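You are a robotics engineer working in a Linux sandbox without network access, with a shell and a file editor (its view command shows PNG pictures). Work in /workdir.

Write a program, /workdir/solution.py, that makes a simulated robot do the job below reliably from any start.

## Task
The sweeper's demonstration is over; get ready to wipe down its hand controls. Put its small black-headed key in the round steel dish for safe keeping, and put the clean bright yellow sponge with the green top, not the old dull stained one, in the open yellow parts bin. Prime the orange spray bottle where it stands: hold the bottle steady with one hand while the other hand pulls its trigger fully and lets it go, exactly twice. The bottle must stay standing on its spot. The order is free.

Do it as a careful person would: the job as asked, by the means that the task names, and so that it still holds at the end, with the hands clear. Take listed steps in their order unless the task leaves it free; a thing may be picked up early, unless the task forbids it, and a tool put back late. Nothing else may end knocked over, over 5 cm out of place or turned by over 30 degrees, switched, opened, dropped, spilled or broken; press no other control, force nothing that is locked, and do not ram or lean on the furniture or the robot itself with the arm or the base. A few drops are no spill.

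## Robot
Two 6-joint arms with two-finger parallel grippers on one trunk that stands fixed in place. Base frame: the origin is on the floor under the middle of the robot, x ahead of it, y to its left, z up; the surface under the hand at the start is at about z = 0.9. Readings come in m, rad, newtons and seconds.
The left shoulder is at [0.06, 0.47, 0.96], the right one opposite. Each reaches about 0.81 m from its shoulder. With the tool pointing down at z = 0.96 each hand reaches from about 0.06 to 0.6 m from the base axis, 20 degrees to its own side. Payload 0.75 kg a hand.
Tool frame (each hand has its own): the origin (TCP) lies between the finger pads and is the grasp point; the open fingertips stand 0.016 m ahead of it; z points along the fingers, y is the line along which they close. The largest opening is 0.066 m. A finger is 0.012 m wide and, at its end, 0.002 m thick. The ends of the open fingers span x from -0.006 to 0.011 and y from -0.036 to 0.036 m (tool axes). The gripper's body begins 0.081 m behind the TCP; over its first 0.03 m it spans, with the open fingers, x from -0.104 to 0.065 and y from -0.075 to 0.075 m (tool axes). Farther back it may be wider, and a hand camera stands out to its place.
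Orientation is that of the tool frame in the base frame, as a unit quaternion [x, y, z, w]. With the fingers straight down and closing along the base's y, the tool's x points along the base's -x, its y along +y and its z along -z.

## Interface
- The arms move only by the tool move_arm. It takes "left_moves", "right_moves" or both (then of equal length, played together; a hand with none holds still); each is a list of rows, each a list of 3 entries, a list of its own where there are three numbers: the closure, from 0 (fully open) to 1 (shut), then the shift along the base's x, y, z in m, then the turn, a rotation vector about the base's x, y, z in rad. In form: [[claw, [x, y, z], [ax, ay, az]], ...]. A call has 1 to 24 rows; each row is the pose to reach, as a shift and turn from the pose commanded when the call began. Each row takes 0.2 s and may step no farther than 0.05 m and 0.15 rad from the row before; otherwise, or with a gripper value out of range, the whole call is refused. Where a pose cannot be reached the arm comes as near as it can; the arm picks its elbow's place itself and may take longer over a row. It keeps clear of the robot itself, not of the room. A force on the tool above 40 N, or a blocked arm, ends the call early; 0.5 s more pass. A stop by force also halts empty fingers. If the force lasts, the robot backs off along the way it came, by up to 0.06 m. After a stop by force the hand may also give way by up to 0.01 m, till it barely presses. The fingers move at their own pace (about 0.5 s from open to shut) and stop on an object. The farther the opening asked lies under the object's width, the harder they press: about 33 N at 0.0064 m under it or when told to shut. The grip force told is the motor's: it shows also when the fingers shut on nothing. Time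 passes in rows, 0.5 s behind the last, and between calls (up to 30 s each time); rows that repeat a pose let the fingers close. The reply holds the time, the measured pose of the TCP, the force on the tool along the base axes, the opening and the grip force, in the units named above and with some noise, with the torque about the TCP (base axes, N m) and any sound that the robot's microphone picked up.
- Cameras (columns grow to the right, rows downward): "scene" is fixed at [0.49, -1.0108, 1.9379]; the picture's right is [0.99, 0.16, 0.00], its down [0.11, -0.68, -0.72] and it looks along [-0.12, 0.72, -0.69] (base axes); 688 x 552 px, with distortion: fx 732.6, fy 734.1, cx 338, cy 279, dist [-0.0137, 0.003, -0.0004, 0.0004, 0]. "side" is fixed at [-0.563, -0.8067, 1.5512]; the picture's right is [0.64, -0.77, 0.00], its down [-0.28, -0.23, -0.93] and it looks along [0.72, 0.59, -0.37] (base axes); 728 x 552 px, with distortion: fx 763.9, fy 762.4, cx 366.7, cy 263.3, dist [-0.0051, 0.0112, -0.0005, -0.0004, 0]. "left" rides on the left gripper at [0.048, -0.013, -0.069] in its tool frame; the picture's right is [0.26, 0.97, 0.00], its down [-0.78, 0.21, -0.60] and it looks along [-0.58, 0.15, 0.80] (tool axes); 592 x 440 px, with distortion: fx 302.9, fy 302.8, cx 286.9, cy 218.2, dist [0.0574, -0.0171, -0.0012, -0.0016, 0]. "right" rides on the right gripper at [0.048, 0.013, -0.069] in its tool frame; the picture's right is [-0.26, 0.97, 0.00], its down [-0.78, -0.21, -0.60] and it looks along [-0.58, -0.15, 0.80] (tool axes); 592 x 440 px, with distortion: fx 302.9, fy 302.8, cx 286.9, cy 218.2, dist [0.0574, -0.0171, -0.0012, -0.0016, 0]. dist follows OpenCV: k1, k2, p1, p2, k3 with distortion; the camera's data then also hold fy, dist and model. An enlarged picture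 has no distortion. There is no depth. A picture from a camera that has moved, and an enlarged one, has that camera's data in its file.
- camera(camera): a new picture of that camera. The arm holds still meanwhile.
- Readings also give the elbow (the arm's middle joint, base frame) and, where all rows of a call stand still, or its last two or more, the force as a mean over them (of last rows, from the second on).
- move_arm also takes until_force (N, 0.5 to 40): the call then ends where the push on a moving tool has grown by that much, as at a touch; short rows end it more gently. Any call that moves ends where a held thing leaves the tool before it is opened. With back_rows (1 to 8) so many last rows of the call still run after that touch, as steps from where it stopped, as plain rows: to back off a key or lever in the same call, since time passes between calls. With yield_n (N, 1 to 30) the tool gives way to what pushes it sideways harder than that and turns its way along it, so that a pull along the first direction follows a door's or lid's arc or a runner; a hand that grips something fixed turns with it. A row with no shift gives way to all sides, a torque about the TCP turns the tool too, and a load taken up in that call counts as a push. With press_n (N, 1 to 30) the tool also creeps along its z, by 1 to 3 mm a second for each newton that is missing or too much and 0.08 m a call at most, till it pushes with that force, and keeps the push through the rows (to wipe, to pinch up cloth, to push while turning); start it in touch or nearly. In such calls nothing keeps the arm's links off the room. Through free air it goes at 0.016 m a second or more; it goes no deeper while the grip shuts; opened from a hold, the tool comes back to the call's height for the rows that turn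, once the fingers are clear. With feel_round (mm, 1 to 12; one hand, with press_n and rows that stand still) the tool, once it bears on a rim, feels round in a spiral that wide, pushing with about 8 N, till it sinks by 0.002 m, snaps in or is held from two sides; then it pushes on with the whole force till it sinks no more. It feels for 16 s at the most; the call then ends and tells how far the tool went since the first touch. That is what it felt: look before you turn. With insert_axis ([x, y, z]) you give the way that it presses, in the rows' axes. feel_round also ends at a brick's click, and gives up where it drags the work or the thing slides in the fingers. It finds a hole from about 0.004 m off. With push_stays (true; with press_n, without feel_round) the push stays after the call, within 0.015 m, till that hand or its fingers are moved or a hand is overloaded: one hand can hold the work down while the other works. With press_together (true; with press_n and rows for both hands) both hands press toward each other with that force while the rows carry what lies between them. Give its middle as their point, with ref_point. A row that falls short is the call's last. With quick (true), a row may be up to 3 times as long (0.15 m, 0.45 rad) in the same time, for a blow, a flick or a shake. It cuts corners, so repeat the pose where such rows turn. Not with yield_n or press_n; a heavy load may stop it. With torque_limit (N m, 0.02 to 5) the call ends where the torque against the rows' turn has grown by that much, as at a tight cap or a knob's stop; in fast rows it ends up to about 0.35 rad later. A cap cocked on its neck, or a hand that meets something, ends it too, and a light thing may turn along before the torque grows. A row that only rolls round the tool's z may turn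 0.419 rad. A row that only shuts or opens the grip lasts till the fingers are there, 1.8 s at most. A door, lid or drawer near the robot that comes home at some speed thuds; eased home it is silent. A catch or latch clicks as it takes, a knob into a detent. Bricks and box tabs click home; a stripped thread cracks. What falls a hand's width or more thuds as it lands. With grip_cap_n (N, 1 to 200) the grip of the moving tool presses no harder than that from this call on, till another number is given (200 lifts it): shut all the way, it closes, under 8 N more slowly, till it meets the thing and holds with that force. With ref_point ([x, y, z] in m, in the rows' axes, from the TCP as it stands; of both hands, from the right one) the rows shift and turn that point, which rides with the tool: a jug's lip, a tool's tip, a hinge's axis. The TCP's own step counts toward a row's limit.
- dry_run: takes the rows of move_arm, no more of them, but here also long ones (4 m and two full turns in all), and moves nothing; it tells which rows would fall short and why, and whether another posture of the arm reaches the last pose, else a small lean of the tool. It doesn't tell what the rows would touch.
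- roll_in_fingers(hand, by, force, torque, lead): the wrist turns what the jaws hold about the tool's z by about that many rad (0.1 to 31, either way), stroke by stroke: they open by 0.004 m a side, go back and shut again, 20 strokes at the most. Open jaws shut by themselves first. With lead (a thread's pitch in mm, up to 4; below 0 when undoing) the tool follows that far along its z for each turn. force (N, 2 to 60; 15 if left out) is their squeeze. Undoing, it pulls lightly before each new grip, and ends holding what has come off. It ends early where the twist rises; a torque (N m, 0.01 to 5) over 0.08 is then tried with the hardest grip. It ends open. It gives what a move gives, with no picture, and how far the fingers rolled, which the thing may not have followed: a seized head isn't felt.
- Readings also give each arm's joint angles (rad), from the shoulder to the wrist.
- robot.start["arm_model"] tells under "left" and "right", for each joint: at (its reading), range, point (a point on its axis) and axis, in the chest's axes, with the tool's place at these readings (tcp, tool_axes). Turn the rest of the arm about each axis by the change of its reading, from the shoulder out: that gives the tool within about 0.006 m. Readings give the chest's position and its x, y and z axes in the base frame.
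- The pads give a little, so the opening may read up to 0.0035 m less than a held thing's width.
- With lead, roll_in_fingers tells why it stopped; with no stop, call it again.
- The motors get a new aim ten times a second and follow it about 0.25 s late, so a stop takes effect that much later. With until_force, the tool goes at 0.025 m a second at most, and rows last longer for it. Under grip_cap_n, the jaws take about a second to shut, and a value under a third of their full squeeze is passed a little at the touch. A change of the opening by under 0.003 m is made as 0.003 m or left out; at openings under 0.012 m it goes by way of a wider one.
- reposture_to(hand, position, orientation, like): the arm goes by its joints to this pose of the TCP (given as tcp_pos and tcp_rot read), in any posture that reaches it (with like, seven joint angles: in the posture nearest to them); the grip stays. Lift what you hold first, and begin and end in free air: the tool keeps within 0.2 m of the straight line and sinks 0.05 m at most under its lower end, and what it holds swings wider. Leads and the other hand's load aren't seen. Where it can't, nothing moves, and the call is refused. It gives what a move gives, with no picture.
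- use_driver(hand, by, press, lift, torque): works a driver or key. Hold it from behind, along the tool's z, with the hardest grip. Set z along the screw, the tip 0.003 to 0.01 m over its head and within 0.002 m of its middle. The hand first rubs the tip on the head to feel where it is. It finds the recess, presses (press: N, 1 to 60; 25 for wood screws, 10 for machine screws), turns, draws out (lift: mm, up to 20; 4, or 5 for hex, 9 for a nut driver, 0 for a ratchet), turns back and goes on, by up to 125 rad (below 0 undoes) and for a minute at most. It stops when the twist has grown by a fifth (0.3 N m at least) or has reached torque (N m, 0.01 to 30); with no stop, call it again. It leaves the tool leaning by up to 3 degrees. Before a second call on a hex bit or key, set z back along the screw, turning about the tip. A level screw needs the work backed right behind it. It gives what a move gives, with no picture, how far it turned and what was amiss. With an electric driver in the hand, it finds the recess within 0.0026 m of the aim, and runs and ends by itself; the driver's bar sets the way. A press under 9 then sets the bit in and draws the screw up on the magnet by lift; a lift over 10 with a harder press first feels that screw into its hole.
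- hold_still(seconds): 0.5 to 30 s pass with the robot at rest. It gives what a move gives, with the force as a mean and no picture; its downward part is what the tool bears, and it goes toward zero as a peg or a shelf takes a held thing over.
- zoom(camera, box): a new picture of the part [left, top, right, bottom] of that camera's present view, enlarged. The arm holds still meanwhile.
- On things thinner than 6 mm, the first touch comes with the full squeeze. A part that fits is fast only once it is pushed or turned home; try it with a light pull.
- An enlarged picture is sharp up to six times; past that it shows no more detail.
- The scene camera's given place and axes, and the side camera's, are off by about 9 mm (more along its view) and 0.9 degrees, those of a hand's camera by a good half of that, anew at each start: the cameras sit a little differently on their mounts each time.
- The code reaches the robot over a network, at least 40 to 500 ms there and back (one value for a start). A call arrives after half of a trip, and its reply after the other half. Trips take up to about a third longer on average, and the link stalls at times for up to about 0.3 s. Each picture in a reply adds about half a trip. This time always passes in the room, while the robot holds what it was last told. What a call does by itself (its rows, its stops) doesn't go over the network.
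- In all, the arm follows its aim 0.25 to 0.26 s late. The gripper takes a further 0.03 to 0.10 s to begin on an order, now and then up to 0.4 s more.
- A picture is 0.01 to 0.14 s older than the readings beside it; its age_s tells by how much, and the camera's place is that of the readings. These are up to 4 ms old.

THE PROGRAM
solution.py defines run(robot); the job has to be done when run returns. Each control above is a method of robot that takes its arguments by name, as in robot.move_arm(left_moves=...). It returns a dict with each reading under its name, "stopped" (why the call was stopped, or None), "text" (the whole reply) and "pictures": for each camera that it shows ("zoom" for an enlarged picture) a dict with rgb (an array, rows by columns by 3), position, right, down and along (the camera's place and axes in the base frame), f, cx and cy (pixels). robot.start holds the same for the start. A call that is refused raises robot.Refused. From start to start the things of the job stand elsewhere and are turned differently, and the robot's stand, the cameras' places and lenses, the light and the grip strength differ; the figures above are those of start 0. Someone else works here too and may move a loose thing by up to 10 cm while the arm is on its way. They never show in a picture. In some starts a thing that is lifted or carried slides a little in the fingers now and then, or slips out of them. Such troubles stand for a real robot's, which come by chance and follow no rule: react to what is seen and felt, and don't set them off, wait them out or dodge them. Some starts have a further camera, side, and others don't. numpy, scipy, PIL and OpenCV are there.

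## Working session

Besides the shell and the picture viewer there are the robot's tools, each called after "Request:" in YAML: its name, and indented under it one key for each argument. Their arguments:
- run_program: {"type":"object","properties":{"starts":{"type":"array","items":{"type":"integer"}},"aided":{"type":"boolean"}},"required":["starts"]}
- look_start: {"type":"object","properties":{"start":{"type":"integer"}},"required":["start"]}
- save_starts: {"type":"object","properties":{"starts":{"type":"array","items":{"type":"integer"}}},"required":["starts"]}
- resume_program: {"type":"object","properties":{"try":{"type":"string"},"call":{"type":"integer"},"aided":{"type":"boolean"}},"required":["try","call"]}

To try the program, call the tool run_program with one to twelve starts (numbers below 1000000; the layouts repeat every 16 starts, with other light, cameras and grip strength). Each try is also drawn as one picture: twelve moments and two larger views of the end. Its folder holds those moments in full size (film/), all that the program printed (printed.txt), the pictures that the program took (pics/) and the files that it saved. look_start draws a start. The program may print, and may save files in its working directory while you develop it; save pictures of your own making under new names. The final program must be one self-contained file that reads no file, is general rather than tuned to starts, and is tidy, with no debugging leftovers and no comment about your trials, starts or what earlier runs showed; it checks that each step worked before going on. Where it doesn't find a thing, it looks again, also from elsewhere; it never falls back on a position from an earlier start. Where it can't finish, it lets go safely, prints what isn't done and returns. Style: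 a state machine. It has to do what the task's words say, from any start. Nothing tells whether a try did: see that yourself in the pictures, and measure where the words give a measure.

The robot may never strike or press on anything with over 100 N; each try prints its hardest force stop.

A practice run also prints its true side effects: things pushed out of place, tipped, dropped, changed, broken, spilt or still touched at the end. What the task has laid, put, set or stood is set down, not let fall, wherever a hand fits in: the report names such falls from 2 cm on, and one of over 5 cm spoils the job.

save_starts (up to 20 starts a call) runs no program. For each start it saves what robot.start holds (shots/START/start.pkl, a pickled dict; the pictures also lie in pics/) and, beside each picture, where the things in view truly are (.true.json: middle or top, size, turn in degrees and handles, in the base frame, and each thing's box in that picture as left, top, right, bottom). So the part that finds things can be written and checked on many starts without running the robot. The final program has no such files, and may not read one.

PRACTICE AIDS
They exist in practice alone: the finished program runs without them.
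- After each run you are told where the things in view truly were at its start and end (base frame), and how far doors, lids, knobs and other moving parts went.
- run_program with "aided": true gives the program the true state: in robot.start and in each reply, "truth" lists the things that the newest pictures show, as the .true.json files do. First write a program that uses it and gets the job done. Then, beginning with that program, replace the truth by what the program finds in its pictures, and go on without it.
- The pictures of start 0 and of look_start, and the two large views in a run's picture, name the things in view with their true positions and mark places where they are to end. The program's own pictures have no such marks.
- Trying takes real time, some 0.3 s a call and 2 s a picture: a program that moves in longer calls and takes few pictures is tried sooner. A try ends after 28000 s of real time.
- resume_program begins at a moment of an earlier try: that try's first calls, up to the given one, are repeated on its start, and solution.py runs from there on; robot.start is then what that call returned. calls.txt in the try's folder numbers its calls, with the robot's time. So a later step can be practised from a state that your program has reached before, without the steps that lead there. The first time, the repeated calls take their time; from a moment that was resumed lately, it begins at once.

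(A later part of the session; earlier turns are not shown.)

```bash
cd /workdir && cat src/30* src/40* src/50*
```

```text
# ---------------------------------------------------------------- pictures

class View:
    """A picture freed of distortion, with its camera's frame and what is in doubt about that frame."""

    def __init__(self, picture, camera=None, correction=np.eye(4)):
        self.camera, self.f, self.centre = camera, picture['f'], np.array([picture['cx'], picture['cy']])
        rgb = np.ascontiguousarray(picture['rgb'])
        self.size = np.array(rgb.shape[1::-1])
        if picture.get('dist') is not None:
            lens = np.array([[self.f, 0, self.centre[0]], [0, picture.get('fy', self.f), self.centre[1]], [0, 0, 1]])
            pinhole = lens.copy()
            pinhole[1, 1] = self.f
            maps = cv2.initUndistortRectifyMap(lens, np.asarray(picture['dist'], float), None, pinhole,
                                               rgb.shape[1::-1], cv2.CV_32FC1)
            rgb = cv2.remap(rgb, *maps, cv2.INTER_LINEAR, borderMode=cv2.BORDER_REPLICATE)
        self.rgb = cv2.GaussianBlur(rgb.astype(np.float32) + 1, (0, 0), 0.8)
        axes = np.column_stack([picture['right'], picture['down'], picture['along']])
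        self.given = frame(Rotation.from_matrix(axes).as_matrix(), picture['position'])
        self.pose = correction @ self.given
        self.slopes = None      # how the camera's errors move it
        self.doubt = None       # the covariance of that motion
        self.blocked = np.zeros(rgb.shape[:2], np.uint8)
        self.colours = {}

    def local(self, points):
        return (points - self.pose[:3, 3]) @ self.pose[:3, :3]

    def project(self, points):
        local = self.local(points)
        return self.centre + self.f * local[..., :2] / np.maximum(local[..., 2:], 0.01)

    def gradient(self, points, normals):
        """The shift in pixels along each normal for a metre's shift of its point."""
        local = self.local(points)
        slope = np.column_stack([normals, -(normals * local[:, :2]).sum(1) / local[:, 2]])
        return self.f / local[:, 2:] * slope @ self.pose[:3, :3].T

    def on_level(self, pixel, z):
        """Where the pixel's ray comes down to the height z; None if it doesn't."""
        ray = self.pose[:3, :3] @ np.append((pixel - self.centre) / self.f, 1)
        length = (z - self.pose[2, 3]) / ray[2]
        return self.pose[:3, 3] + length * ray if length > 0 else None

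    def shows(self, points):
        pixels = self.project(points)
        index = np.clip(pixels, 0, self.size - 1).astype(int)
        within = ((pixels > 4) & (pixels < self.size - 5)).all(1) & (self.local(points)[:, 2] > 0.02)
        return within & (self.blocked[index[:, 1], index[:, 0]] == 0)

    def stamp(self, parts, covers=()):
        """The silhouette of a solid, less that of its covers."""
        mask = np.zeros_like(self.blocked)
        for value, solid in ((1, parts), (0, covers)):
            for part in solid:
                if self.local(part)[:, 2].min() > 0.005:
                    fill(mask, self.project(part), value)
        return mask

    def block(self, parts, rim=5):
        """Marks what a solid hides."""
        self.blocked |= cv2.dilate(self.stamp(parts), np.ones((2 * rim + 1, 2 * rim + 1), np.uint8))

    def colour(self, test):
        if test not in self.colours:
            self.colours[test] = test(*np.moveaxis(self.rgb, -1, 0)).astype(np.float32)
        return self.colours[test]


def fill(image, pixels, value=1):
    hull = cv2.convexHull(np.clip(pixels, -4000, 4000).astype(np.float32))
    cv2.fillConvexPoly(image, np.rint(hull * 8).astype(np.int32), value, shift=3)


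def sample(image, pixels):
    pixels = pixels.astype(np.float32)
    return cv2.remap(image, pixels[..., 0], pixels[..., 1], cv2.INTER_LINEAR, borderMode=cv2.BORDER_REPLICATE)


def saturation(r, g, b):
    high, low = np.maximum(np.maximum(r, g), b), np.minimum(np.minimum(r, g), b)
    return (high - low) / (high + low + 20)


def wood(r, g, b):
    return (abs(g / r - 0.78) < 0.1) & (abs(b / g - 0.7) < 0.13) & (r > 60)


def of_wood(values, r, g, b, usual):
    """The median of the values over the table top's pixels."""
    top = wood(r, g, b)
    return np.median(values[top]) if top.mean() > 0.03 else usual


def orange(r, g, b):
    return ramp(g / r, 0.67, 0.57) * ramp(g / r, 0.2, 0.28) * ramp(b / r, 0.5, 0.38) * ramp(r, 25, 50)


def yellow(r, g, b):
    return ramp(g / r, 0.62, 0.7) * ramp(g / r, 1.1, 1.0) * ramp(b / g, 0.56, 0.44) * ramp(r, 30, 50)


def green(r, g, b):
    return ramp(g / r, 1.1, 1.35) * ramp(g / b, 1.1, 1.3) * ramp(g, 20, 35)


def blue(r, g, b):
    return ramp(b / r, 1.6, 2.2) * ramp(b / g, 1.25, 1.5) * ramp(b, 25, 45)


def dark(r, g, b):
    return ramp(np.maximum(np.maximum(r, g), b), 90, 35)


def unseen(r, g, b):
    """Black may be a part of the robot, so it says nothing on what lies behind it."""
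    return (np.maximum(np.maximum(r, g), b) < 62) & (saturation(r, g, b) < 0.13)


def grey(r, g, b):
    level = saturation(r, g, b)
    return ramp(level / of_wood(level, r, g, b, 0.25), 0.7, 0.35)


def steel(r, g, b):
    return grey(r, g, b) * ramp(g, 30, 50)


def black(r, g, b):
    return ramp(r / of_wood(r, r, g, b, 150), 0.7, 0.5) * ramp(saturation(r, g, b), 0.2, 0.12)


# ---------------------------------------------------------------- fitting shapes to pictures

@dataclass(eq=False)
class Shape:
    """A thing as it rests on the table, in its own frame."""
    colour: object          # the colour of the parts
    parts: list
    period: float           # it looks the same after this turn; 0 if it is round
    covers: tuple = ()      # parts of other colours
    marker: object = None   # the colour by which it is first spotted, if that is another one
    field: Field = None     # of all that a hand must keep clear of
    least_fill: float = 0.8
    least_score: float = 0.6

    def __post_init__(self):
        corners = np.vstack(self.parts)
        self.middle, self.extent = corners[:, 2].mean(), np.ptp(corners, axis=0).max()

    def at(self, spot):
        pose = standing(spot)
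        return posed(pose, self.parts), posed(pose, self.covers)


@dataclass
class Sighting:
    shape: Shape
    spot: np.ndarray         # x, y, yaw, and how far it seems raised and leant
    information: np.ndarray  # what the edges tell of those six numbers
    pull: np.ndarray         # where the edges alone would draw them, weighted by that information
    score: float             # how much of the outline in sight lies on an edge of the right colour
    seen: float              # how much of the outline is in sight


def outline(view, parts, covers=(), spacing=4.0):
    """Points on the edge of a solid's silhouette, and their outward normals in the picture."""
    hulls = []
    for part in (*parts, *covers):
        pixels = np.clip(view.project(part), -4000, 4000)
        order = cv2.convexHull(pixels.astype(np.float32), returnPoints=False)[:, 0]
        sides = np.roll(pixels[order], -1, 0) - pixels[order]
        lengths = np.linalg.norm(sides, axis=1) + 1e-9
        hulls.append((part[order], pixels[order], lengths, sides[:, ::-1] * [1, -1] / lengths[:, None]))
    points, normals = [], []
    for k, (corners, _, lengths, outward) in enumerate(hulls[:len(parts)]):
        ends = np.cumsum(lengths)
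        along = np.arange(spacing / 2, ends[-1], spacing)
        side = np.searchsorted(ends, along)
        share = ((ends[side] - along) / lengths[side])[:, None]
        spots = corners[side] * share + np.roll(corners, -1, 0)[side] * (1 - share)
        beside = view.project(spots) + 1.5 * outward[side]
        free = np.ones(len(spots), bool)
        for _, pixels, _, others in hulls[:k] + hulls[k + 1:]:
            free &= (beside @ others.T - (pixels * others).sum(1)).max(1) > 0
        points.append(spots[free])
        normals.append(outward[side][free])
    return np.vstack(points), np.vstack(normals)


def nearest_edges(view, colour, pixels, normals, reach):
    """How far out along each normal the colour ends, and whether it clearly ends there."""
    steps = np.arange(-reach - 2, reach + 2.1, 0.5 if reach < 10 else 1.0)
    width = 4 if reach < 10 else 3
    line = pixels[:, None] + steps[:, None] * normals[:, None]
    sums = np.cumsum(np.pad(sample(view.colour(colour), line), ((0, 0), (1, 0))), 1)
    drop = (2 * sums[:, width:-width] - sums[:, :-2 * width] - sums[:, 2 * width:]) / width
    places = (steps[width - 1:-width] + steps[width:len(steps) - width + 1]) / 2
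    best = (drop * (1 - 0.4 * abs(places) / reach)).argmax(1)
    offset, clear = places[best], drop[np.arange(len(best)), best] > 0.3
    edge = pixels + offset[:, None] * normals
    clear &= sample(view.blocked, (edge + 2 * normals)[None])[0] == 0
    if reach < 6:
        across = sample(view.rgb, edge[:, None] + np.linspace(-3, 3, 13)[:, None] * normals[:, None])
        change = across[:, 0] - across[:, -1]
        share = ((across - across[:, -1:]) @ change[..., None])[..., 0] / ((change ** 2).sum(1)[:, None] + 1)
        offset = offset + np.clip(np.clip(share, 0, 1).sum(1) / 2 - 3.25, -1.5, 1.5)
    return offset, clear


def robust_step(slopes, misses, noise, spread, prior, off_prior):
    """One Gauss-Newton step that discounts misses beyond the spread; gives it and its information matrix."""
    step, information = np.zeros(len(prior)), prior
    for width in (3 * spread, 1.5 * spread, spread, spread):
        weights = 1 / (1 + ((misses - slopes @ step) / width) ** 2) ** 2 / noise ** 2
        information = slopes.T * weights @ slopes + prior
        step = np.linalg.solve(information, slopes.T @ (weights * misses) - prior @ off_prior)
    return step, information


def stencil(view, parts, covers, scale, corner, size):
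    """A solid's silhouette (1) and a band around it (-1), in a scaled window of the picture."""
    inside, covered = np.zeros(size[::-1], np.uint8), np.zeros(size[::-1], np.uint8)
    for image, solid in ((inside, parts), (covered, covers)):
        for part in solid:
            fill(image, (view.project(part) - corner + 0.5) * scale - 0.5)
    band = cv2.dilate(inside, cv2.getStructuringElement(cv2.MORPH_ELLIPSE, (11, 11)))
    return (2.0 * inside - band).astype(np.float32) * (1 - covered)


def evidence(view, shape, scale, corner, size):
    """In the same window: 1 where the picture has the shape's colour, -1 where not, 0 where it can't tell."""
    image = 2 * view.colour(shape.colour) - 1
    if shape.marker is not black:
        image = np.where((image < 0) & (view.colour(unseen) > 0), -0.15, image)
    image = (image * (1 - view.blocked)).astype(np.float32)
    if scale < 0.8:
        image = cv2.GaussianBlur(image, (0, 0), 0.4 / scale)
    return cv2.warpAffine(image, np.column_stack([scale * np.eye(2), (0.5 - corner) * scale - 0.5]), tuple(size))


def rough_matches(view, shape, spots, radius):
    """For each spot, the shift of the silhouette in the picture that suits best: (merit, spot, shift)."""
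    depth = view.local(np.append(spots[0][:2], TABLE_Z + shape.middle))[2]
    solids = [shape.at(spot) for spot in spots]
    pixels = view.project(np.vstack([np.vstack(parts) for parts, _ in solids]))
    slack = min(radius * view.f / max(depth, 0.05), 150)
    low, high = np.maximum(pixels.min(0), -slack), np.minimum(pixels.max(0), view.size + slack)
    if (high - low < 4).any():
        return []
    scale = min(1.5, 60 / np.sqrt(np.prod(high - low)))
    corner, size, pad = low - 6 / scale, ((high - low) * scale).astype(int) + 12, int(slack * scale) + 1
    field = evidence(view, shape, scale, corner - pad / scale, size + 2 * pad)
    away = np.hypot(*np.mgrid[-pad:pad + 1, -pad:pad + 1]) / pad
    matches = []
    for spot, (parts, covers) in zip(spots, solids):
        pattern = stencil(view, parts, covers, scale, corner, size)
        merit = cv2.matchTemplate(field, pattern, cv2.TM_CCORR) / (abs(pattern).sum() + 1) - 0.03 * away ** 2
        row, column = np.unravel_index(merit.argmax(), merit.shape)
        matches.append((merit[row, column], spot, (np.array([column, row]) - pad) / scale))
    return matches


def edge_slopes(view, spot, points, normals):
    """How far each edge point moves along its normal with each of the spot's six numbers."""
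    slope = view.gradient(points, normals)
    return np.hstack([slope, np.cross(points - standing(spot)[:3, 3], slope)])[:, [0, 1, 5, 2, 3, 4]]


def fit(view, shape, spot, shift, leeway):
    """Pulls the shape's outline onto the picture's edges; leeway is how far x, y and yaw may be off."""
    start = np.concatenate([spot, np.zeros(3)])
    levelling = motion_at(standing(spot)[:3, 3])[3:]
    doubt = levelling @ view.doubt @ levelling.T + np.diag([2 * MM, 0.5 * DEG, 0.5 * DEG]) ** 2
    prior = np.linalg.inv(block_diag(np.diag(leeway) ** 2, doubt))
    extent = min(np.ptp(view.project(np.vstack(shape.at(spot)[0])), axis=0).max(), 400)
    spacing = np.clip(extent / 40, 1.5, 5)
    points, normals = outline(view, *shape.at(spot), spacing)
    near = (view.local(points)[:, 2] > 0.03) & (abs(view.project(points) + shift - view.size / 2) < view.size / 2).all(1)
    slopes = edge_slopes(view, start, points[near], normals[near])
    spot = start + robust_step(slopes, normals[near] @ shift, 15, 100, prior, np.zeros(6))[0]
    for reach in (*np.maximum(extent * np.array([0.09, 0.07, 0.05, 0.03, 0.02]), 3), 4, 3, 3):
        points, normals = outline(view, *shape.at(spot), spacing)
        in_sight = view.shows(points)
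        if in_sight.sum() < 12:
            return None
        points, normals = points[in_sight], normals[in_sight]
        pixels, slopes = view.project(points), edge_slopes(view, spot, points, normals)
        misses, clear = nearest_edges(view, shape.colour, pixels, normals, reach)
        pixels_a_mm = view.f * MM / np.median(view.local(points)[:, 2])
        noise = np.hypot(2.5, 1.2 * pixels_a_mm) * (1 + reach / 8)
        step, information = robust_step(slopes[clear], misses[clear], noise, max(reach / 2.5, 1.5), prior, spot - start)
        spot = spot + step
    on_edge = clear & (abs(misses - slopes @ step) < np.hypot(1.5, 0.6 * pixels_a_mm))
    inner = (pixels - 2.5 * normals)[None]
    hidden = (sample(view.colour(unseen), inner)[0] > 0.5) & (sample(view.colour(shape.colour), inner)[0] < 0.5)
    hidden &= ~on_edge
    inside = view.stamp(*shape.at(spot)) > view.blocked
    coloured = view.colour(shape.colour)[inside] > 0.5
    filled = coloured.sum() / ((coloured | (view.colour(unseen)[inside] == 0)).sum() + 1)
    strain = spot[3:] @ prior[3:, 3:] @ spot[3:]
    score = on_edge.sum() / ((~hidden).sum() + 1) * min(1, filled / shape.least_fill) ** 2 - 0.01 * max(0, strain - 12)
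    return Sighting(shape, spot, information - prior, prior @ (spot - start), score, (~hidden).sum() / len(in_sight))


def match(view, shape, xy, radius, yaw=None):
    """The best fit of the shape near a place, at any yaw or near the given one; None if there is none."""
    if not shape.period:
        yaws, leeway = [0.0], 1e-3
    elif yaw is None:
        yaws, leeway = np.arange(0, shape.period, 15 * DEG), 0.3
    else:
        yaws, leeway = np.arange(yaw, yaw + shape.period - 1, np.pi), 0.12
    matches = rough_matches(view, shape, [np.append(xy[:2], yaw) for yaw in yaws], radius)
    tried, sightings = [], []
    for merit, spot, shift in sorted(matches, key=lambda m: -m[0]):
        if len(tried) < 4 and merit > 0.05 and all(abs(wrap(spot[2] - t, shape.period)) > 0.6 for t in tried):
            tried.append(spot[2])
            sightings.append(fit(view, shape, spot, shift, (radius, radius, leeway)))
            if sightings[-1] and yaw is not None and spot[2] != yaw:
                sightings[-1].score -= 0.05
    return max(filter(None, sightings), key=worth, default=None)


def worth(sighting):
    return sighting.score * min(1.0, 0.4 + sighting.seen)


def accepted(sighting, least_seen=0.5):
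    return sighting is not None and sighting.score >= sighting.shape.least_score and sighting.seen >= least_seen


def in_work_zone(place, margin=0.0):
    return all(low - margin < value < high + margin for value, (low, high) in zip(place, WORK_ZONE))


def candidates(view, shape):
    """Places in the work zone with a patch of the shape's colour and about its size, the likeliest first."""
    mask = ((view.colour(shape.marker or shape.colour) > 0.5) & (view.blocked == 0)).astype(np.uint8)
    mask = cv2.morphologyEx(mask, cv2.MORPH_OPEN, np.ones((3, 3), np.uint8))
    _, _, stats, centres = cv2.connectedComponentsWithStats(mask)
    found = []
    for area, centre in zip(stats[1:, cv2.CC_STAT_AREA], centres[1:]):
        place = view.on_level(centre, TABLE_Z + shape.middle) if area >= 12 else None
        if place is not None and in_work_zone(place, 0.05):
            pixels = view.project(np.vstack(shape.at([*place[:2], 0.8])[0])).astype(np.float32)
            share = area / (cv2.contourArea(cv2.convexHull(pixels)) + 1)
            if 0.15 < share < (1.6 if shape.marker else 4):
                found.append((abs(np.log(share / 0.8)), place))
    return [place for _, place in sorted(found, key=lambda f: f[0])[:6]]


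def search(view, shape):
    """The sightings of the shape anywhere in the picture, the best first."""
    sightings = [match(view, shape, place, 0.45 * shape.extent) for place in candidates(view, shape)]
    return sorted((s for s in sightings if s and in_work_zone(s.spot)), key=worth, reverse=True)


def fit_mount(views, openings):
    """The frame of a hand's camera from views of the fingers, all in the tool frame, and how well it fits."""
    given = views[0].pose
    prior = np.diag(np.array([6 * MM] * 3 + [0.35 * DEG] * 3) ** -2)
    fits = []
    for shift in [np.zeros(3)] + [sign * 8 * MM * axis for axis in np.eye(3) for sign in (1, -1)]:
        change = np.concatenate([shift, np.zeros(3)])
        for reach in (45, 35, 25, 15, 9, 5, 4, 3):
            slopes, misses, count = [], [], 0
            for view, opening in zip(views, openings):
                view.pose = moved(given, change)
                points, normals = outline(view, fingers(opening, [FINGER_END]))
                keep = view.shows(points) & (points[:, 2] > FINGER_END[:, 2].min() + MM)
                points, normals = points[keep], normals[keep]
                offset, clear = nearest_edges(view, dark, view.project(points), normals, reach)
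                slope = view.gradient(points, normals)
                slopes.append(-np.hstack([slope, np.cross(points - view.pose[:3, 3], slope)])[clear])
                misses.append(offset[clear])
                count += len(points)
            misses = np.concatenate(misses)
            change += robust_step(np.vstack(slopes), misses, 2 + reach / 4, max(reach / 2.5, 1), prior, change)[0]
        fits.append((moved(given, change), (abs(misses) < 1.2).sum() / count))
        if fits[-1][1] > 0.8:
            break
    return max(fits, key=lambda f: f[1])


# ---------------------------------------------------------------- the things

# The bottle: the origin lies under its neck, and x points out of the nozzle.
BOTTLE_RINGS = [oval(50.1, 27.1, 0, 2.6), oval(53.7, 28, 8, 2.6), oval(53.6, 28.6, 100, 2.6),
                oval(47.3, 25.8, 116, 2.6), oval(30.8, 21.3, 147, 2.5), oval(15.5, 15.9, 177),
                oval(13.6, 13.6, 186), oval(13.6, 13.6, 208.6)]
BOTTLE_BODY = [np.vstack(BOTTLE_RINGS[:4])] + [np.vstack(BOTTLE_RINGS[k:k + 2]) for k in range(3, 7)]
COLLAR = [drum(16.5, 208.6, 226.2), drum(10.7, 226.2, 240)]
TRIGGER = [slab([(31.2, 246), (40.6, 247), (39.6, 220.6), (47.2, 220.6)], 6.2),
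           slab([(38.8, 201.6), (43.9, 201.6), (39.6, 220.6), (47.2, 220.6)], 6.2)]
TRIGGER_PIVOT = np.array([36, 0, 248]) * MM
TRIGGER_TRAVEL = 20 * DEG
NOZZLE = [box((45, 58), (-7.4, 7.4), (252.8, 267.8))]
SPRAY_HEAD = (slab([(45, 250), (45, 268), (42, 270), (-24, 267), (-31, 262), (-35, 245), (-16, 238), (14, 240)], 12.5),
              slab([(-31, 262), (-39.5, 232), (-34, 226.5), (-16, 238)], 12.5))
BOTTLE_TOP = COLLAR + TRIGGER + NOZZLE
BOTTLE = Shape(orange, BOTTLE_BODY + BOTTLE_TOP, 2 * np.pi, SPRAY_HEAD, least_fill=0.5,
               field=Field([*BOTTLE_BODY, *BOTTLE_TOP, *SPRAY_HEAD], 2.5 * MM))
HEAD_FIELD, TRIGGER_FIELD = Field([*NOZZLE, *SPRAY_HEAD], 1.5 * MM), Field(TRIGGER, 2 * MM)
OTHER_BOTTLE = Shape(blue, BOTTLE_BODY, np.pi, least_fill=0.5, least_score=0.45,
                     field=Field([np.vstack([oval(62, 36, 0, 3), oval(62, 36, 120, 3), oval(66, 28, 275, 3)])], 5 * MM))

# The key: the origin lies under the widest part of its head, and x points along the blade.
KEY_HEAD = plate([(-12, 8), (-11, 10.8), (-8, 12.6), (7, 12.6), (17.5, 5.5)], 0, 6)
KEY_BLADE = [box((17.5, 21.5), (-5, 5), (2, 4)), plate([(21.5, 3), (34, 3), (37.5, 0.3)], 2, 4)]
KEY = Shape(grey, [KEY_HEAD] + KEY_BLADE, 2 * np.pi, marker=black)

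DISH_FLOOR = 2 * MM
DISH_WALL = np.vstack([box((58, 62), (-12, 12), [0]), box((69, 75), (-15, 15), [42])])
DISH = Shape(steel, [drum(73, 40, 42)], 0, least_score=0.5,
             field=Field(list(carry(frame(about(2, np.arange(16) * np.pi / 8)), DISH_WALL)), 3 * MM))

SPONGE_SIZE = np.array([96, 66, 32]) * MM
SPONGE = Shape(green, [rounded(47.5, 32, 8, 24, 31), rounded(46.5, 31, 7, 31, 32)], np.pi,
               field=Field([box((-48, 48), (-33, 33), (0, 32))], 4 * MM))

# The bin: x points out of its low front.
BIN_WALLS = [np.vstack([box((-117.5, 117.5), (side * 71, side * 75), [125]),
                        box((-114, 114), (side * 68, side * 71), [0])]) for side in (-1, 1)]
BIN_WALLS += [np.vstack([box((-117.5, -113), (-75, 75), [125]), box((-114, -111), (-71, 71), [0])]),
              np.vstack([box((112, 116), (-73, 73), [65]), box((111, 114), (-71, 71), [0])]),
              box((-114, 114), (-71, 71), (0, 4)), box((-117, -102), (-73, 73), (112, 121)),
              box((114, 117.5), (-74, -63), (65, 125)), box((114, 117.5), (63, 74), (65, 125))]
BIN_SIDES = BIN_WALLS[:3] + BIN_WALLS[5:6]
BIN = Shape(yellow, BIN_WALLS, 2 * np.pi, field=Field(BIN_SIDES + [part * [-1, 1, 1] for part in BIN_SIDES[2:]], 2.5 * MM))
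BIN_FLOOR, BIN_HALF_WIDTH = 4 * MM, 68 * MM

# The shapes in which each thing may be found.
THINGS = {'bottle': [BOTTLE], 'bin': [BIN], 'dish': [DISH], 'other bottle': [OTHER_BOTTLE],
          'sponge': [SPONGE], 'key': [KEY]}
FIXTURES = ('bottle', 'bin', 'dish', 'other bottle')


# ---------------------------------------------------------------- what is believed

class Atlas:
    """A Kalman filter over the things' spots and over how far the arms and the cameras lie off their data."""

    def __init__(self):
        self.owners, self.mean, self.covariance = np.zeros(0, object), np.zeros(0), np.zeros((0, 0))

    def __contains__(self, name):
        return (self.owners == name).any()

    def __getitem__(self, name):
        return self.mean[self.owners == name]

    def forget(self, name):
        keep = self.owners != name
        self.owners, self.mean, self.covariance = self.owners[keep], self.mean[keep], self.covariance[keep][:, keep]

    def put(self, name, mean, spread):
        self.forget(name)
        self.owners = np.append(self.owners, [name] * len(mean))
        self.mean = np.append(self.mean, mean)
        self.covariance = block_diag(self.covariance, np.diag(np.square(spread)))

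    def loosen(self, name, spread):
        index = np.flatnonzero(self.owners == name)
        self.covariance[index, index] += np.square(spread)

    def matrix(self, slopes):
        """A linear function of all that is believed, from its slopes for each name."""
        matrix = np.zeros((6, len(self.mean)))
        for name, block in slopes.items():
            matrix[:, self.owners == name] = block
        return matrix

    def doubt(self, slopes):
        matrix = self.matrix(slopes)
        return matrix @ self.covariance @ matrix.T

    def update(self, slopes, information, pull, limit=np.inf):
        """Takes in a measurement of that function, unless it surprises by more than the limit."""
        matrix, doubt = self.matrix(slopes), self.doubt(slopes)
        damping = np.linalg.inv(np.eye(6) + information @ doubt)
        weighted = damping @ pull
        if weighted @ doubt @ weighted > limit:
            return False
        gain = self.covariance @ matrix.T
        self.mean = self.mean + gain @ weighted
        self.covariance = self.covariance - gain @ damping @ information @ gain.T
        self.covariance = (self.covariance + self.covariance.T) / 2
        return True
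```

```bash
cd /workdir && cat src/60* src/70*
```

```text
# ---------------------------------------------------------------- moving the hands

DEAD_BAND = np.array([0.005, 0.032, 0.014, 0.005, 0.005, 0.005])
SAG = np.array([0.0, 0.016, 0.004, 0.0, 0.0, 0.0])
ARM_ERROR = np.array([1.2 * DEG] * 3 + [2.8 * DEG] * 3 + [4 * MM] * 3)
ARM_DRIFT = np.array([0.2 * DEG] * 3 + [0.35 * DEG] * 3 + [3.5 * MM] * 3)
LIFT = -np.eye(6)[1]
ROUTE_MARGIN = 0.035
CLUTTER_HEIGHT = 0.03
FINGER_ALLOWANCE = 0.006


class Setback(Exception):
    """A step did not work out."""


def crowding(clearance, margin):
    """The cost of less clearance than is wished for."""
    return 4 * np.maximum(1 - clearance / margin, 0) ** 2


class Hand:
    """One arm. It is steered by where it is believed to be, not by where it is read to be."""

    def __init__(self, side, rig):
        self.side, self.rig, self.atlas = side, rig, rig.atlas
        self.atlas.put(side, np.zeros(9), ARM_ERROR)
        self.reading = self.width = self.squeeze = None
        self.opening = FULL_OPENING         # as last ordered
        self.play = np.zeros(6)             # where each joint's order lies in its dead band
        self.mount_fix = np.eye(4)          # from the given place of its camera to the true one
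        self.load = []                      # what it holds, as a solid in the tool frame

    def note(self, reply):
        reading = np.delete(reply[f'{self.side}_joint angles'], 2) * JOINT_SIGNS[self.side]
        if self.reading is not None:
            self.atlas.loosen(self.side, ARM_DRIFT * np.sqrt(np.linalg.norm(reading - self.reading)))
        self.reading = reading
        self.width, self.squeeze = reply[f'{self.side}_gripper_width'], reply[f'{self.side}_grip_force']

    @property
    def joints(self):
        return self.reading + self.atlas[self.side][:6]

    @property
    def pose(self):
        return self.frames(self.joints)[0]

    def frames(self, joints):
        return [shifted(pose, self.atlas[self.side][6:]) for pose in forward(self.side, joints)]

    def joints_for(self, pose):
        return solve(self.side, shifted(pose, -self.atlas[self.side][6:]))

    def above(self, pose, height):
        """The pose lifted by the shoulder alone, which is in reach whenever the pose is."""
        radius = np.linalg.norm((pose[..., :3, 3] - SHOULDER[self.side])[..., :2], axis=-1, keepdims=True)
        return self.frames(self.joints_for(pose) + LIFT * height / radius)[0]

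    def slopes(self):
        return np.hstack([joint_motions(self.side, self.joints), np.eye(6)[:, :3]])

    def correction(self):
        """Turns the given frame of a picture from this hand into the believed one."""
        return self.pose @ self.mount_fix @ inverse(forward(self.side, self.reading)[0])

    def solid(self):
        tool, forearm = self.frames(self.joints)
        return posed(tool, fingers(self.width) + HAND_BODY + self.load) + posed(forearm, FOREARM_BODY)

    # Planning

    def clearance(self, joints, opening=FULL_OPENING, touching=(), floor=-1.0):
        """How far the arm stays from the things and from the other arm at each of these joint positions.

        The fingers and their load may touch the things named, and come down to the floor, a height over the table.
        """
        tool, forearm = self.frames(joints)
        body = np.concatenate([carry(tool, HAND_SKIN), carry(forearm, FOREARM_SKIN)], 1)
        tips = carry(tool, np.vstack([finger_skin(opening)] + [skin([part], 0.01) for part in self.load]))
        return np.minimum.reduce([self.rig.distance(body, self), body[..., 2].min(1) - TABLE_Z - CLUTTER_HEIGHT,
                                  self.rig.distance(tips, self, touching) + FINGER_ALLOWANCE,
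                                  tips[..., 2].min(1) - TABLE_Z - floor])

    def ranked(self, stages, costs, margin, count=1, **conditions):
        """The best candidates as (cost, index); each stage holds a tool pose for every candidate."""
        joints = self.joints_for(np.array(stages))
        costs = costs + awkwardness(joints).max(0)
        feasible = (spare(joints).min(0) > 0.02) & (np.ptp(joints, axis=0).max(-1) < 1.5) & np.isfinite(costs)
        order = [index for index in np.argsort(costs) if feasible[index]]
        found = []
        for first in range(0, len(order), 30):
            chunk = order[first:first + 30]
            if len(found) >= count and costs[chunk[0]] > found[count - 1][0]:
                break
            clear = np.min([self.clearance(stage[chunk], **conditions) for stage in joints], 0)
            found += [(costs[k] + crowding(c, margin), k) for k, c in zip(chunk, clear) if c > margin / 4]
            found.sort()
        return found[:count]

    def choose(self, stages, costs, margin, **conditions):
        for _, index in self.ranked(stages, costs, margin, **conditions):
            return index
        raise Setback(f'the {self.side} hand finds no room to work')

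    def paced(self, waypoints):
        """Joint positions from here through the waypoints, a row apart."""
        path = [self.joints]
        for goal in waypoints:
            if abs(goal - path[-1]).max() > 0:
                poses = self.frames(np.linspace(path[-1], goal, 11))[0]
                shift = np.linalg.norm(np.diff(poses[:, :3, 3], axis=0), axis=1).max()
                swing = np.linalg.norm(turn_vector(poses[1:, :3, :3] @ inverse(poses[:-1])[:, :3, :3]), axis=1).max()
                rows = int(max(10 * shift / 0.03, 10 * swing / 0.11, abs(goal - path[-1]).max() / 0.12)) + 1
                path.extend(np.linspace(path[-1], goal, rows + 1)[1:])

    def route(self, goal):
        """The lowest of several routes to the joint positions that keeps clear of everything."""
        routes = [(first + last + 2 * len(via), [self.joints + first * LIFT, *via, goal + last * LIFT, goal])
                  for first, last in itertools.product((0, 0.07, 0.15, 0.28, 0.5), repeat=2) for via in ([], [REST])]
        least_lack, best = 0.012, None
        for _, waypoints in sorted(routes, key=lambda route: route[0]):
            path = self.paced(waypoints)
            clear = self.clearance(path, self.width, floor=0.02)
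            tcp = self.frames(path)[0][:, :3, 3]
            near_ends = np.minimum(*[clear[k] + 0.25 * np.linalg.norm(tcp - tcp[k], axis=1) for k in (0, -1)])
            lack = (np.minimum(near_ends - 2 * MM, ROUTE_MARGIN) - clear).max()
            if lack < least_lack:
                least_lack, best = lack, path
            if lack <= 0:
                break
        if best is None:
            raise Setback(f'the {self.side} hand has no clear route')
        return best[1:]

    def line(self, poses, pace):
        """The joint positions along straight lines through the poses, a pace apart."""
        steps = [self.pose]
        for pose in poses:
            start, way = steps[-1], gap(steps[-1], pose)
            rows = int(max(np.linalg.norm(way[:3]) / pace, np.linalg.norm(way[3:]) / (6 * pace))) + 1
            steps += [moved(start, way * k / rows) for k in range(1, rows + 1)]
        path = self.joints_for(np.array(steps))
        if spare(path).min() < -0.2 or abs(np.diff(path, axis=0)).max() > 1:
            raise Setback(f'the {self.side} hand cannot reach its goal')
        return path[1:]

    # Moving

    def follow(self, path, opening=None):
        """Passes through the joint positions, a row for each, changing the opening evenly on the way."""
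        openings = np.linspace(self.opening, self.opening if opening is None else opening, len(path) + 1)[1:]
        for first in range(0, len(path), 18):
            self.send(path[first:first + 18] - self.atlas[self.side][:6], openings[first:first + 18])

    def send(self, path, openings):
        """One call. Each order leads its joint by half the dead band, in the way that the joint is to turn."""
        play, anchor, rows = self.play, self.reading, []
        order = self.reading + play - SAG
        start = forward(self.side, order)[0]
        for joints, opening in zip(path, openings):
            moving = abs(joints - anchor) > 0.0012
            play = np.where(moving, np.sign(joints - anchor) * DEAD_BAND / 2, play)
            anchor = np.where(moving, joints, anchor)
            step = gap(forward(self.side, order)[0], forward(self.side, joints + play - SAG)[0])
            count = int(max(np.linalg.norm(step[:3]) / 0.047, np.linalg.norm(step[3:]) / 0.14)) + 1
            for order in np.linspace(order, joints + play - SAG, count + 1)[1:]:
                change = gap(start, forward(self.side, order)[0])
                rows.append([closure(opening), change[:3].tolist(), change[3:].tolist()])
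        self.opening = openings[-1]
        self.play_rows(rows[:24])
        self.play = np.clip(play + path[-1] - self.reading, -DEAD_BAND / 2, DEAD_BAND / 2)

    def play_rows(self, rows, **options):
        stopped = self.rig.call('move_arm', **{f'{self.side}_moves': rows}, **options)['stopped']
        if stopped:
            self.play = SAG
            raise Setback(f'the {self.side} hand was {stopped}')

    def travel(self, pose):
        self.follow(self.route(self.joints_for(pose)))

    def slide(self, *poses, pace=0.012, opening=None):
        self.follow(self.line(poses, pace), opening)

    def settle(self, pose, tolerance=2 * MM, pace=0.012, tries=5):
        """Slides to the pose and corrects what the soft joints leave over."""
        for _ in range(tries):
            miss = gap(self.pose, pose)
            if np.linalg.norm(miss[:3]) < tolerance and np.linalg.norm(miss[3:]) < 12 * tolerance:
                break
            self.slide(pose, pace=pace)

    def rise(self, height):
        self.follow(self.paced([self.joints_for(self.above(self.pose, height))])[1:])

    def grip(self, opening, force=200):
        """Opens or shuts the fingers where the hand stands, with that force at the most."""
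        self.opening = opening
        self.play_rows([[closure(opening), [0, 0, 0], [0, 0, 0]]] * 2, grip_cap_n=force)


def closure(opening):
    return float(np.clip(1 - opening / FULL_OPENING, 0, 1))


# ---------------------------------------------------------------- the robot and what it knows of the room

CAMERA_ERROR = np.array([10 * MM] * 3 + [0.7 * DEG] * 3)
PICTURE_ERROR = np.array([0.6 * MM] * 3 + [0.2 * DEG] * 3)
SHAPE_ERROR = np.array([0.5 * MM, 0.5 * MM, 0.7 * DEG, 0.7 * MM, 0.5 * DEG, 0.5 * DEG])
CAMERA_AT = np.array([0.048, 0.0, -0.069])
CAMERA_CLEAR_RAY = np.array([-np.sin(21 * DEG), 0.0, np.cos(21 * DEG)])
LOOKOUTS = ((0.45, 0.35), (0.42, 0.15), (0.45, -0.02), (0.62, 0.1), (0.62, 0.35))


def own_motions(pose):
    """Small shifts of a frame and turns about its origin, as columns of a shift and a turn about the origin."""
    return np.hstack([np.eye(6)[:, :3], turns_about([pose[:3, 3]] * 3, np.eye(3))])


class Rig:
    """The hands, the cameras, and the map of the things."""

    def __init__(self, robot):
        self.robot, self.atlas, self.shapes = robot, Atlas(), {}
        self.hands = {side: Hand(side, self) for side in SHOULDER}
        self.fixed_cameras = [camera for camera in robot.start['pictures'] if camera not in self.hands]
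        for camera in self.fixed_cameras:
            self.atlas.put(camera, np.zeros(6), CAMERA_ERROR)
        for hand in self.hands.values():
            hand.note(robot.start)

    def call(self, control, **arguments):
        try:
            reply = getattr(self.robot, control)(**arguments)
        except self.robot.Refused as refusal:
            raise Setback(f'{control} was refused ({refusal})')
        for hand in self.hands.values():
            if f'{hand.side}_joint angles' in reply:
                hand.note(reply)
        return reply

    def picture(self, camera):
        return self.call('camera', camera=camera)['pictures'][camera]

    def view(self, camera, picture=None):
        view = View(picture or self.picture(camera), camera)
        self.aim(view)
        for hand in self.hands.values():
            if camera == hand.side:
                view.block(posed(hand.pose, fingers(hand.width) + hand.load))
            else:
                view.block(hand.solid(), rim=3)
        return view

    def aim(self, view):
        """Puts the view's camera where it is believed to be."""
        if view.camera in self.hands:
            hand = self.hands[view.camera]
            view.pose, view.slopes = hand.correction() @ view.given, hand.slopes()
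        else:
            view.pose, view.slopes = moved(view.given, self.atlas[view.camera]), own_motions(view.given)
        view.doubt = self.atlas.doubt({view.camera: view.slopes})

    def relative_slopes(self, view, name):
        motion = motion_at(standing(self.atlas[name])[:3, 3])
        return {name: np.eye(6)[:, :3], view.camera: -motion @ view.slopes}

    def learn(self, view, name, sighting):
        """Adds a sighting to the map. A thing that is not where it was believed to be is entered anew."""
        shape, origin = sighting.shape, standing(sighting.spot)[:3, 3]
        shake = motion_at(origin) @ own_motions(view.pose) * PICTURE_ERROR
        stretch = motion_at(origin)[:, :3] @ (origin - view.pose[:3, 3]) * 0.01
        blur = np.linalg.inv(np.eye(6) + sighting.information @ (
            shake @ shake.T + np.outer(stretch, stretch) + np.diag(SHAPE_ERROR ** 2)))
        for limit in (40, np.inf):
            if limit == np.inf or self.shapes.get(name) is not shape:
                self.shapes[name] = shape
                self.atlas.put(name, sighting.spot[:3], (0.1, 0.1, 1.0))
            miss = sighting.spot - np.append(self.atlas[name], np.zeros(3))
            miss[2] = wrap(miss[2], shape.period) if shape.period else 0
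            pull = sighting.information @ miss + sighting.pull
            if self.atlas.update(self.relative_slopes(view, name), blur @ sighting.information, blur @ pull, limit):
                break
        self.aim(view)

    def forget(self, name):
        self.shapes.pop(name, None)
        self.atlas.forget(name)

    def frame_of(self, name):
        return standing(self.atlas[name])

    def distance(self, points, hand, ignored=()):
        """The least distance of each row of points from the mapped things and from the other arm."""
        solids = [(shape.field, self.frame_of(name)) for name, shape in self.shapes.items()
                  if shape.field and name not in ignored]
        for other in self.hands.values():
            if other is not hand:
                solids += zip(ARM_FIELDS, other.frames(other.joints))
        return np.min([field.nearest(pose, points) for field, pose in solids], 0)

    def refit(self, view, name):
        """Looks for a mapped thing where it is believed to be; also tells how much of it should be in sight."""
        shape, spot = self.shapes[name], self.atlas[name]
        in_sight = view.shows(np.vstack(shape.at(spot)[0])).mean()
        if in_sight < 0.15:
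            return None, in_sight
        spread = np.sqrt(np.trace(self.atlas.doubt(self.relative_slopes(view, name))[:2, :2]))
        return match(view, shape, spot, min(0.01 + 2.5 * spread, 0.06), spot[2]), in_sight

    def closer(self, view, shape, place):
        """An enlarged view of a small thing at the place, or the view itself if it shows enough."""
        middle = np.append(place[:2], TABLE_Z)
        pixels = shape.extent * view.f / view.local(middle)[2]
        if pixels > 60:
            return view
        half = max(2.2 * pixels, 55)
        centre = np.clip(view.project(middle), half, view.size - half)
        window = [int(value) for value in (*(centre - half), *(centre + half))]
        return self.view(view.camera, self.call('zoom', camera=view.camera, box=window)['pictures']['zoom'])

    def seek(self, view, name):
        """Searches the whole view for a thing and maps it; tells whether it was found."""
        for shape in THINGS[name]:
            for sighting in search(view, shape)[:3]:
                source = view
                if shape.marker and sighting.score > 0.3:
                    source = self.closer(view, shape, sighting.spot)
                    sighting = match(source, shape, sighting.spot, shape.extent / 2)
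                if accepted(sighting):
                    self.learn(source, name, sighting)
                    self.aim(view)
                    return True
        return False

    def study(self, view, wanted=()):
        """Brings the map up to date from a view, the nearest things first. Gives the names of those seen."""
        def remoteness(name):
            if name not in self.shapes:
                return np.inf
            return np.linalg.norm(view.local(np.append(self.atlas[name][:2], TABLE_Z + self.shapes[name].middle)))

        seen = set()
        for name in sorted(THINGS, key=remoteness):
            sighting, in_sight = self.refit(view, name) if name in self.shapes else (None, 1.0)
            if accepted(sighting, 0.12 if name in wanted else 0.3):
                self.learn(view, name, sighting)
            elif not (name in wanted or name in FIXTURES and in_sight > 0.5) or not self.seek(view, name):
                continue
            seen.add(name)
            if name in FIXTURES:
                view.block(sum(self.shapes[name].at(self.atlas[name]), []), rim=0)
        return seen

    def look(self, camera, *wanted):
        return self.study(self.view(camera), wanted)

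    def watch(self, hand, name):
        """Looks at a thing that the hand is closing in on; it has to be about where it was."""
        before = inverse(hand.pose) @ self.frame_of(name)
        if name not in self.look(hand.side, name):
            raise Setback(f'the {name} is not to be seen')
        change = gap(before, inverse(hand.pose) @ self.frame_of(name))
        if np.linalg.norm(change[:3]) > 0.02 or np.linalg.norm(change[3:]) > 12 * DEG:
            raise Setback(f'the {name} is not where it was')

    def face(self, hand, target, distance):
        """Takes the hand to where its camera sees a point from about that distance."""
        ahead = np.arctan2(*(target - SHOULDER[hand.side])[1::-1])
        azimuth, dip, roll, scale = grid(ahead + np.arange(-60, 61, 30) * DEG, np.arange(30, 91, 10) * DEG,
                                         np.arange(-90, 91, 30) * DEG, (1.0, 1.2, 1.5))
        turns = tool_turn(azimuth, dip, roll)
        rays = turns @ CAMERA_CLEAR_RAY
        eyes = target - distance * scale[:, None] * rays
        sight_lines = target + (eyes - target)[:, None] * np.linspace(0.3, 1, 12)[:, None]
        costs = 2 * (scale - 1) + 2 * (1 + rays[:, 2]) + crowding(self.distance(sight_lines, hand), 0.03)
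        poses = frame(turns, eyes - turns @ CAMERA_AT)
        hand.travel(poses[hand.choose([poses], costs, ROUTE_MARGIN + 0.01, floor=0.02)])

    def visit(self, hand, name):
        """Looks at a mapped thing from close by; tells whether it was seen."""
        for _ in range(2):
            shape, before = self.shapes[name], self.atlas[name]
            self.face(hand, np.append(before[:2], TABLE_Z + shape.middle), 0.14 + 0.9 * shape.extent)
            if name not in self.look(hand.side, name):
                return False
            if np.linalg.norm(self.atlas[name][:2] - before[:2]) < 0.04:
                break
        return True

    def find(self, hand, name, hints=()):
        """Gets a thing before the hand's camera: by the map, by the fixed cameras or by going over the table."""
        if name in self.shapes and self.visit(hand, name):
            return
        for camera in self.fixed_cameras:
            if name in self.look(camera, name) and self.visit(hand, name):
                return
        side = np.sign(SHOULDER[hand.side][1])
        for x, y in [*hints, *((x, side * y) for x, y in LOOKOUTS)]:
            self.face(hand, np.array([x, y, TABLE_Z]), 0.42)
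            if name in self.look(hand.side, name) and self.visit(hand, name):
                return
        raise Setback(f'the {name} was not found')

    def calibrate(self, hand):
        """Finds out how the hand's camera sits on its mount; tells whether the fingers showed well enough."""
        views, openings = [], []
        for opening in (0.03, FULL_OPENING):
            hand.grip(opening)
            picture = self.picture(hand.side)
            views.append(View(picture, correction=inverse(forward(hand.side, hand.reading)[0])))
            openings.append(hand.width)
        given = views[0].pose
        mount, support = fit_mount(views, openings)
        hand.mount_fix = mount @ inverse(given)
        if support > 0.6:
            self.study(self.view(hand.side, picture))
        return support > 0.6
```

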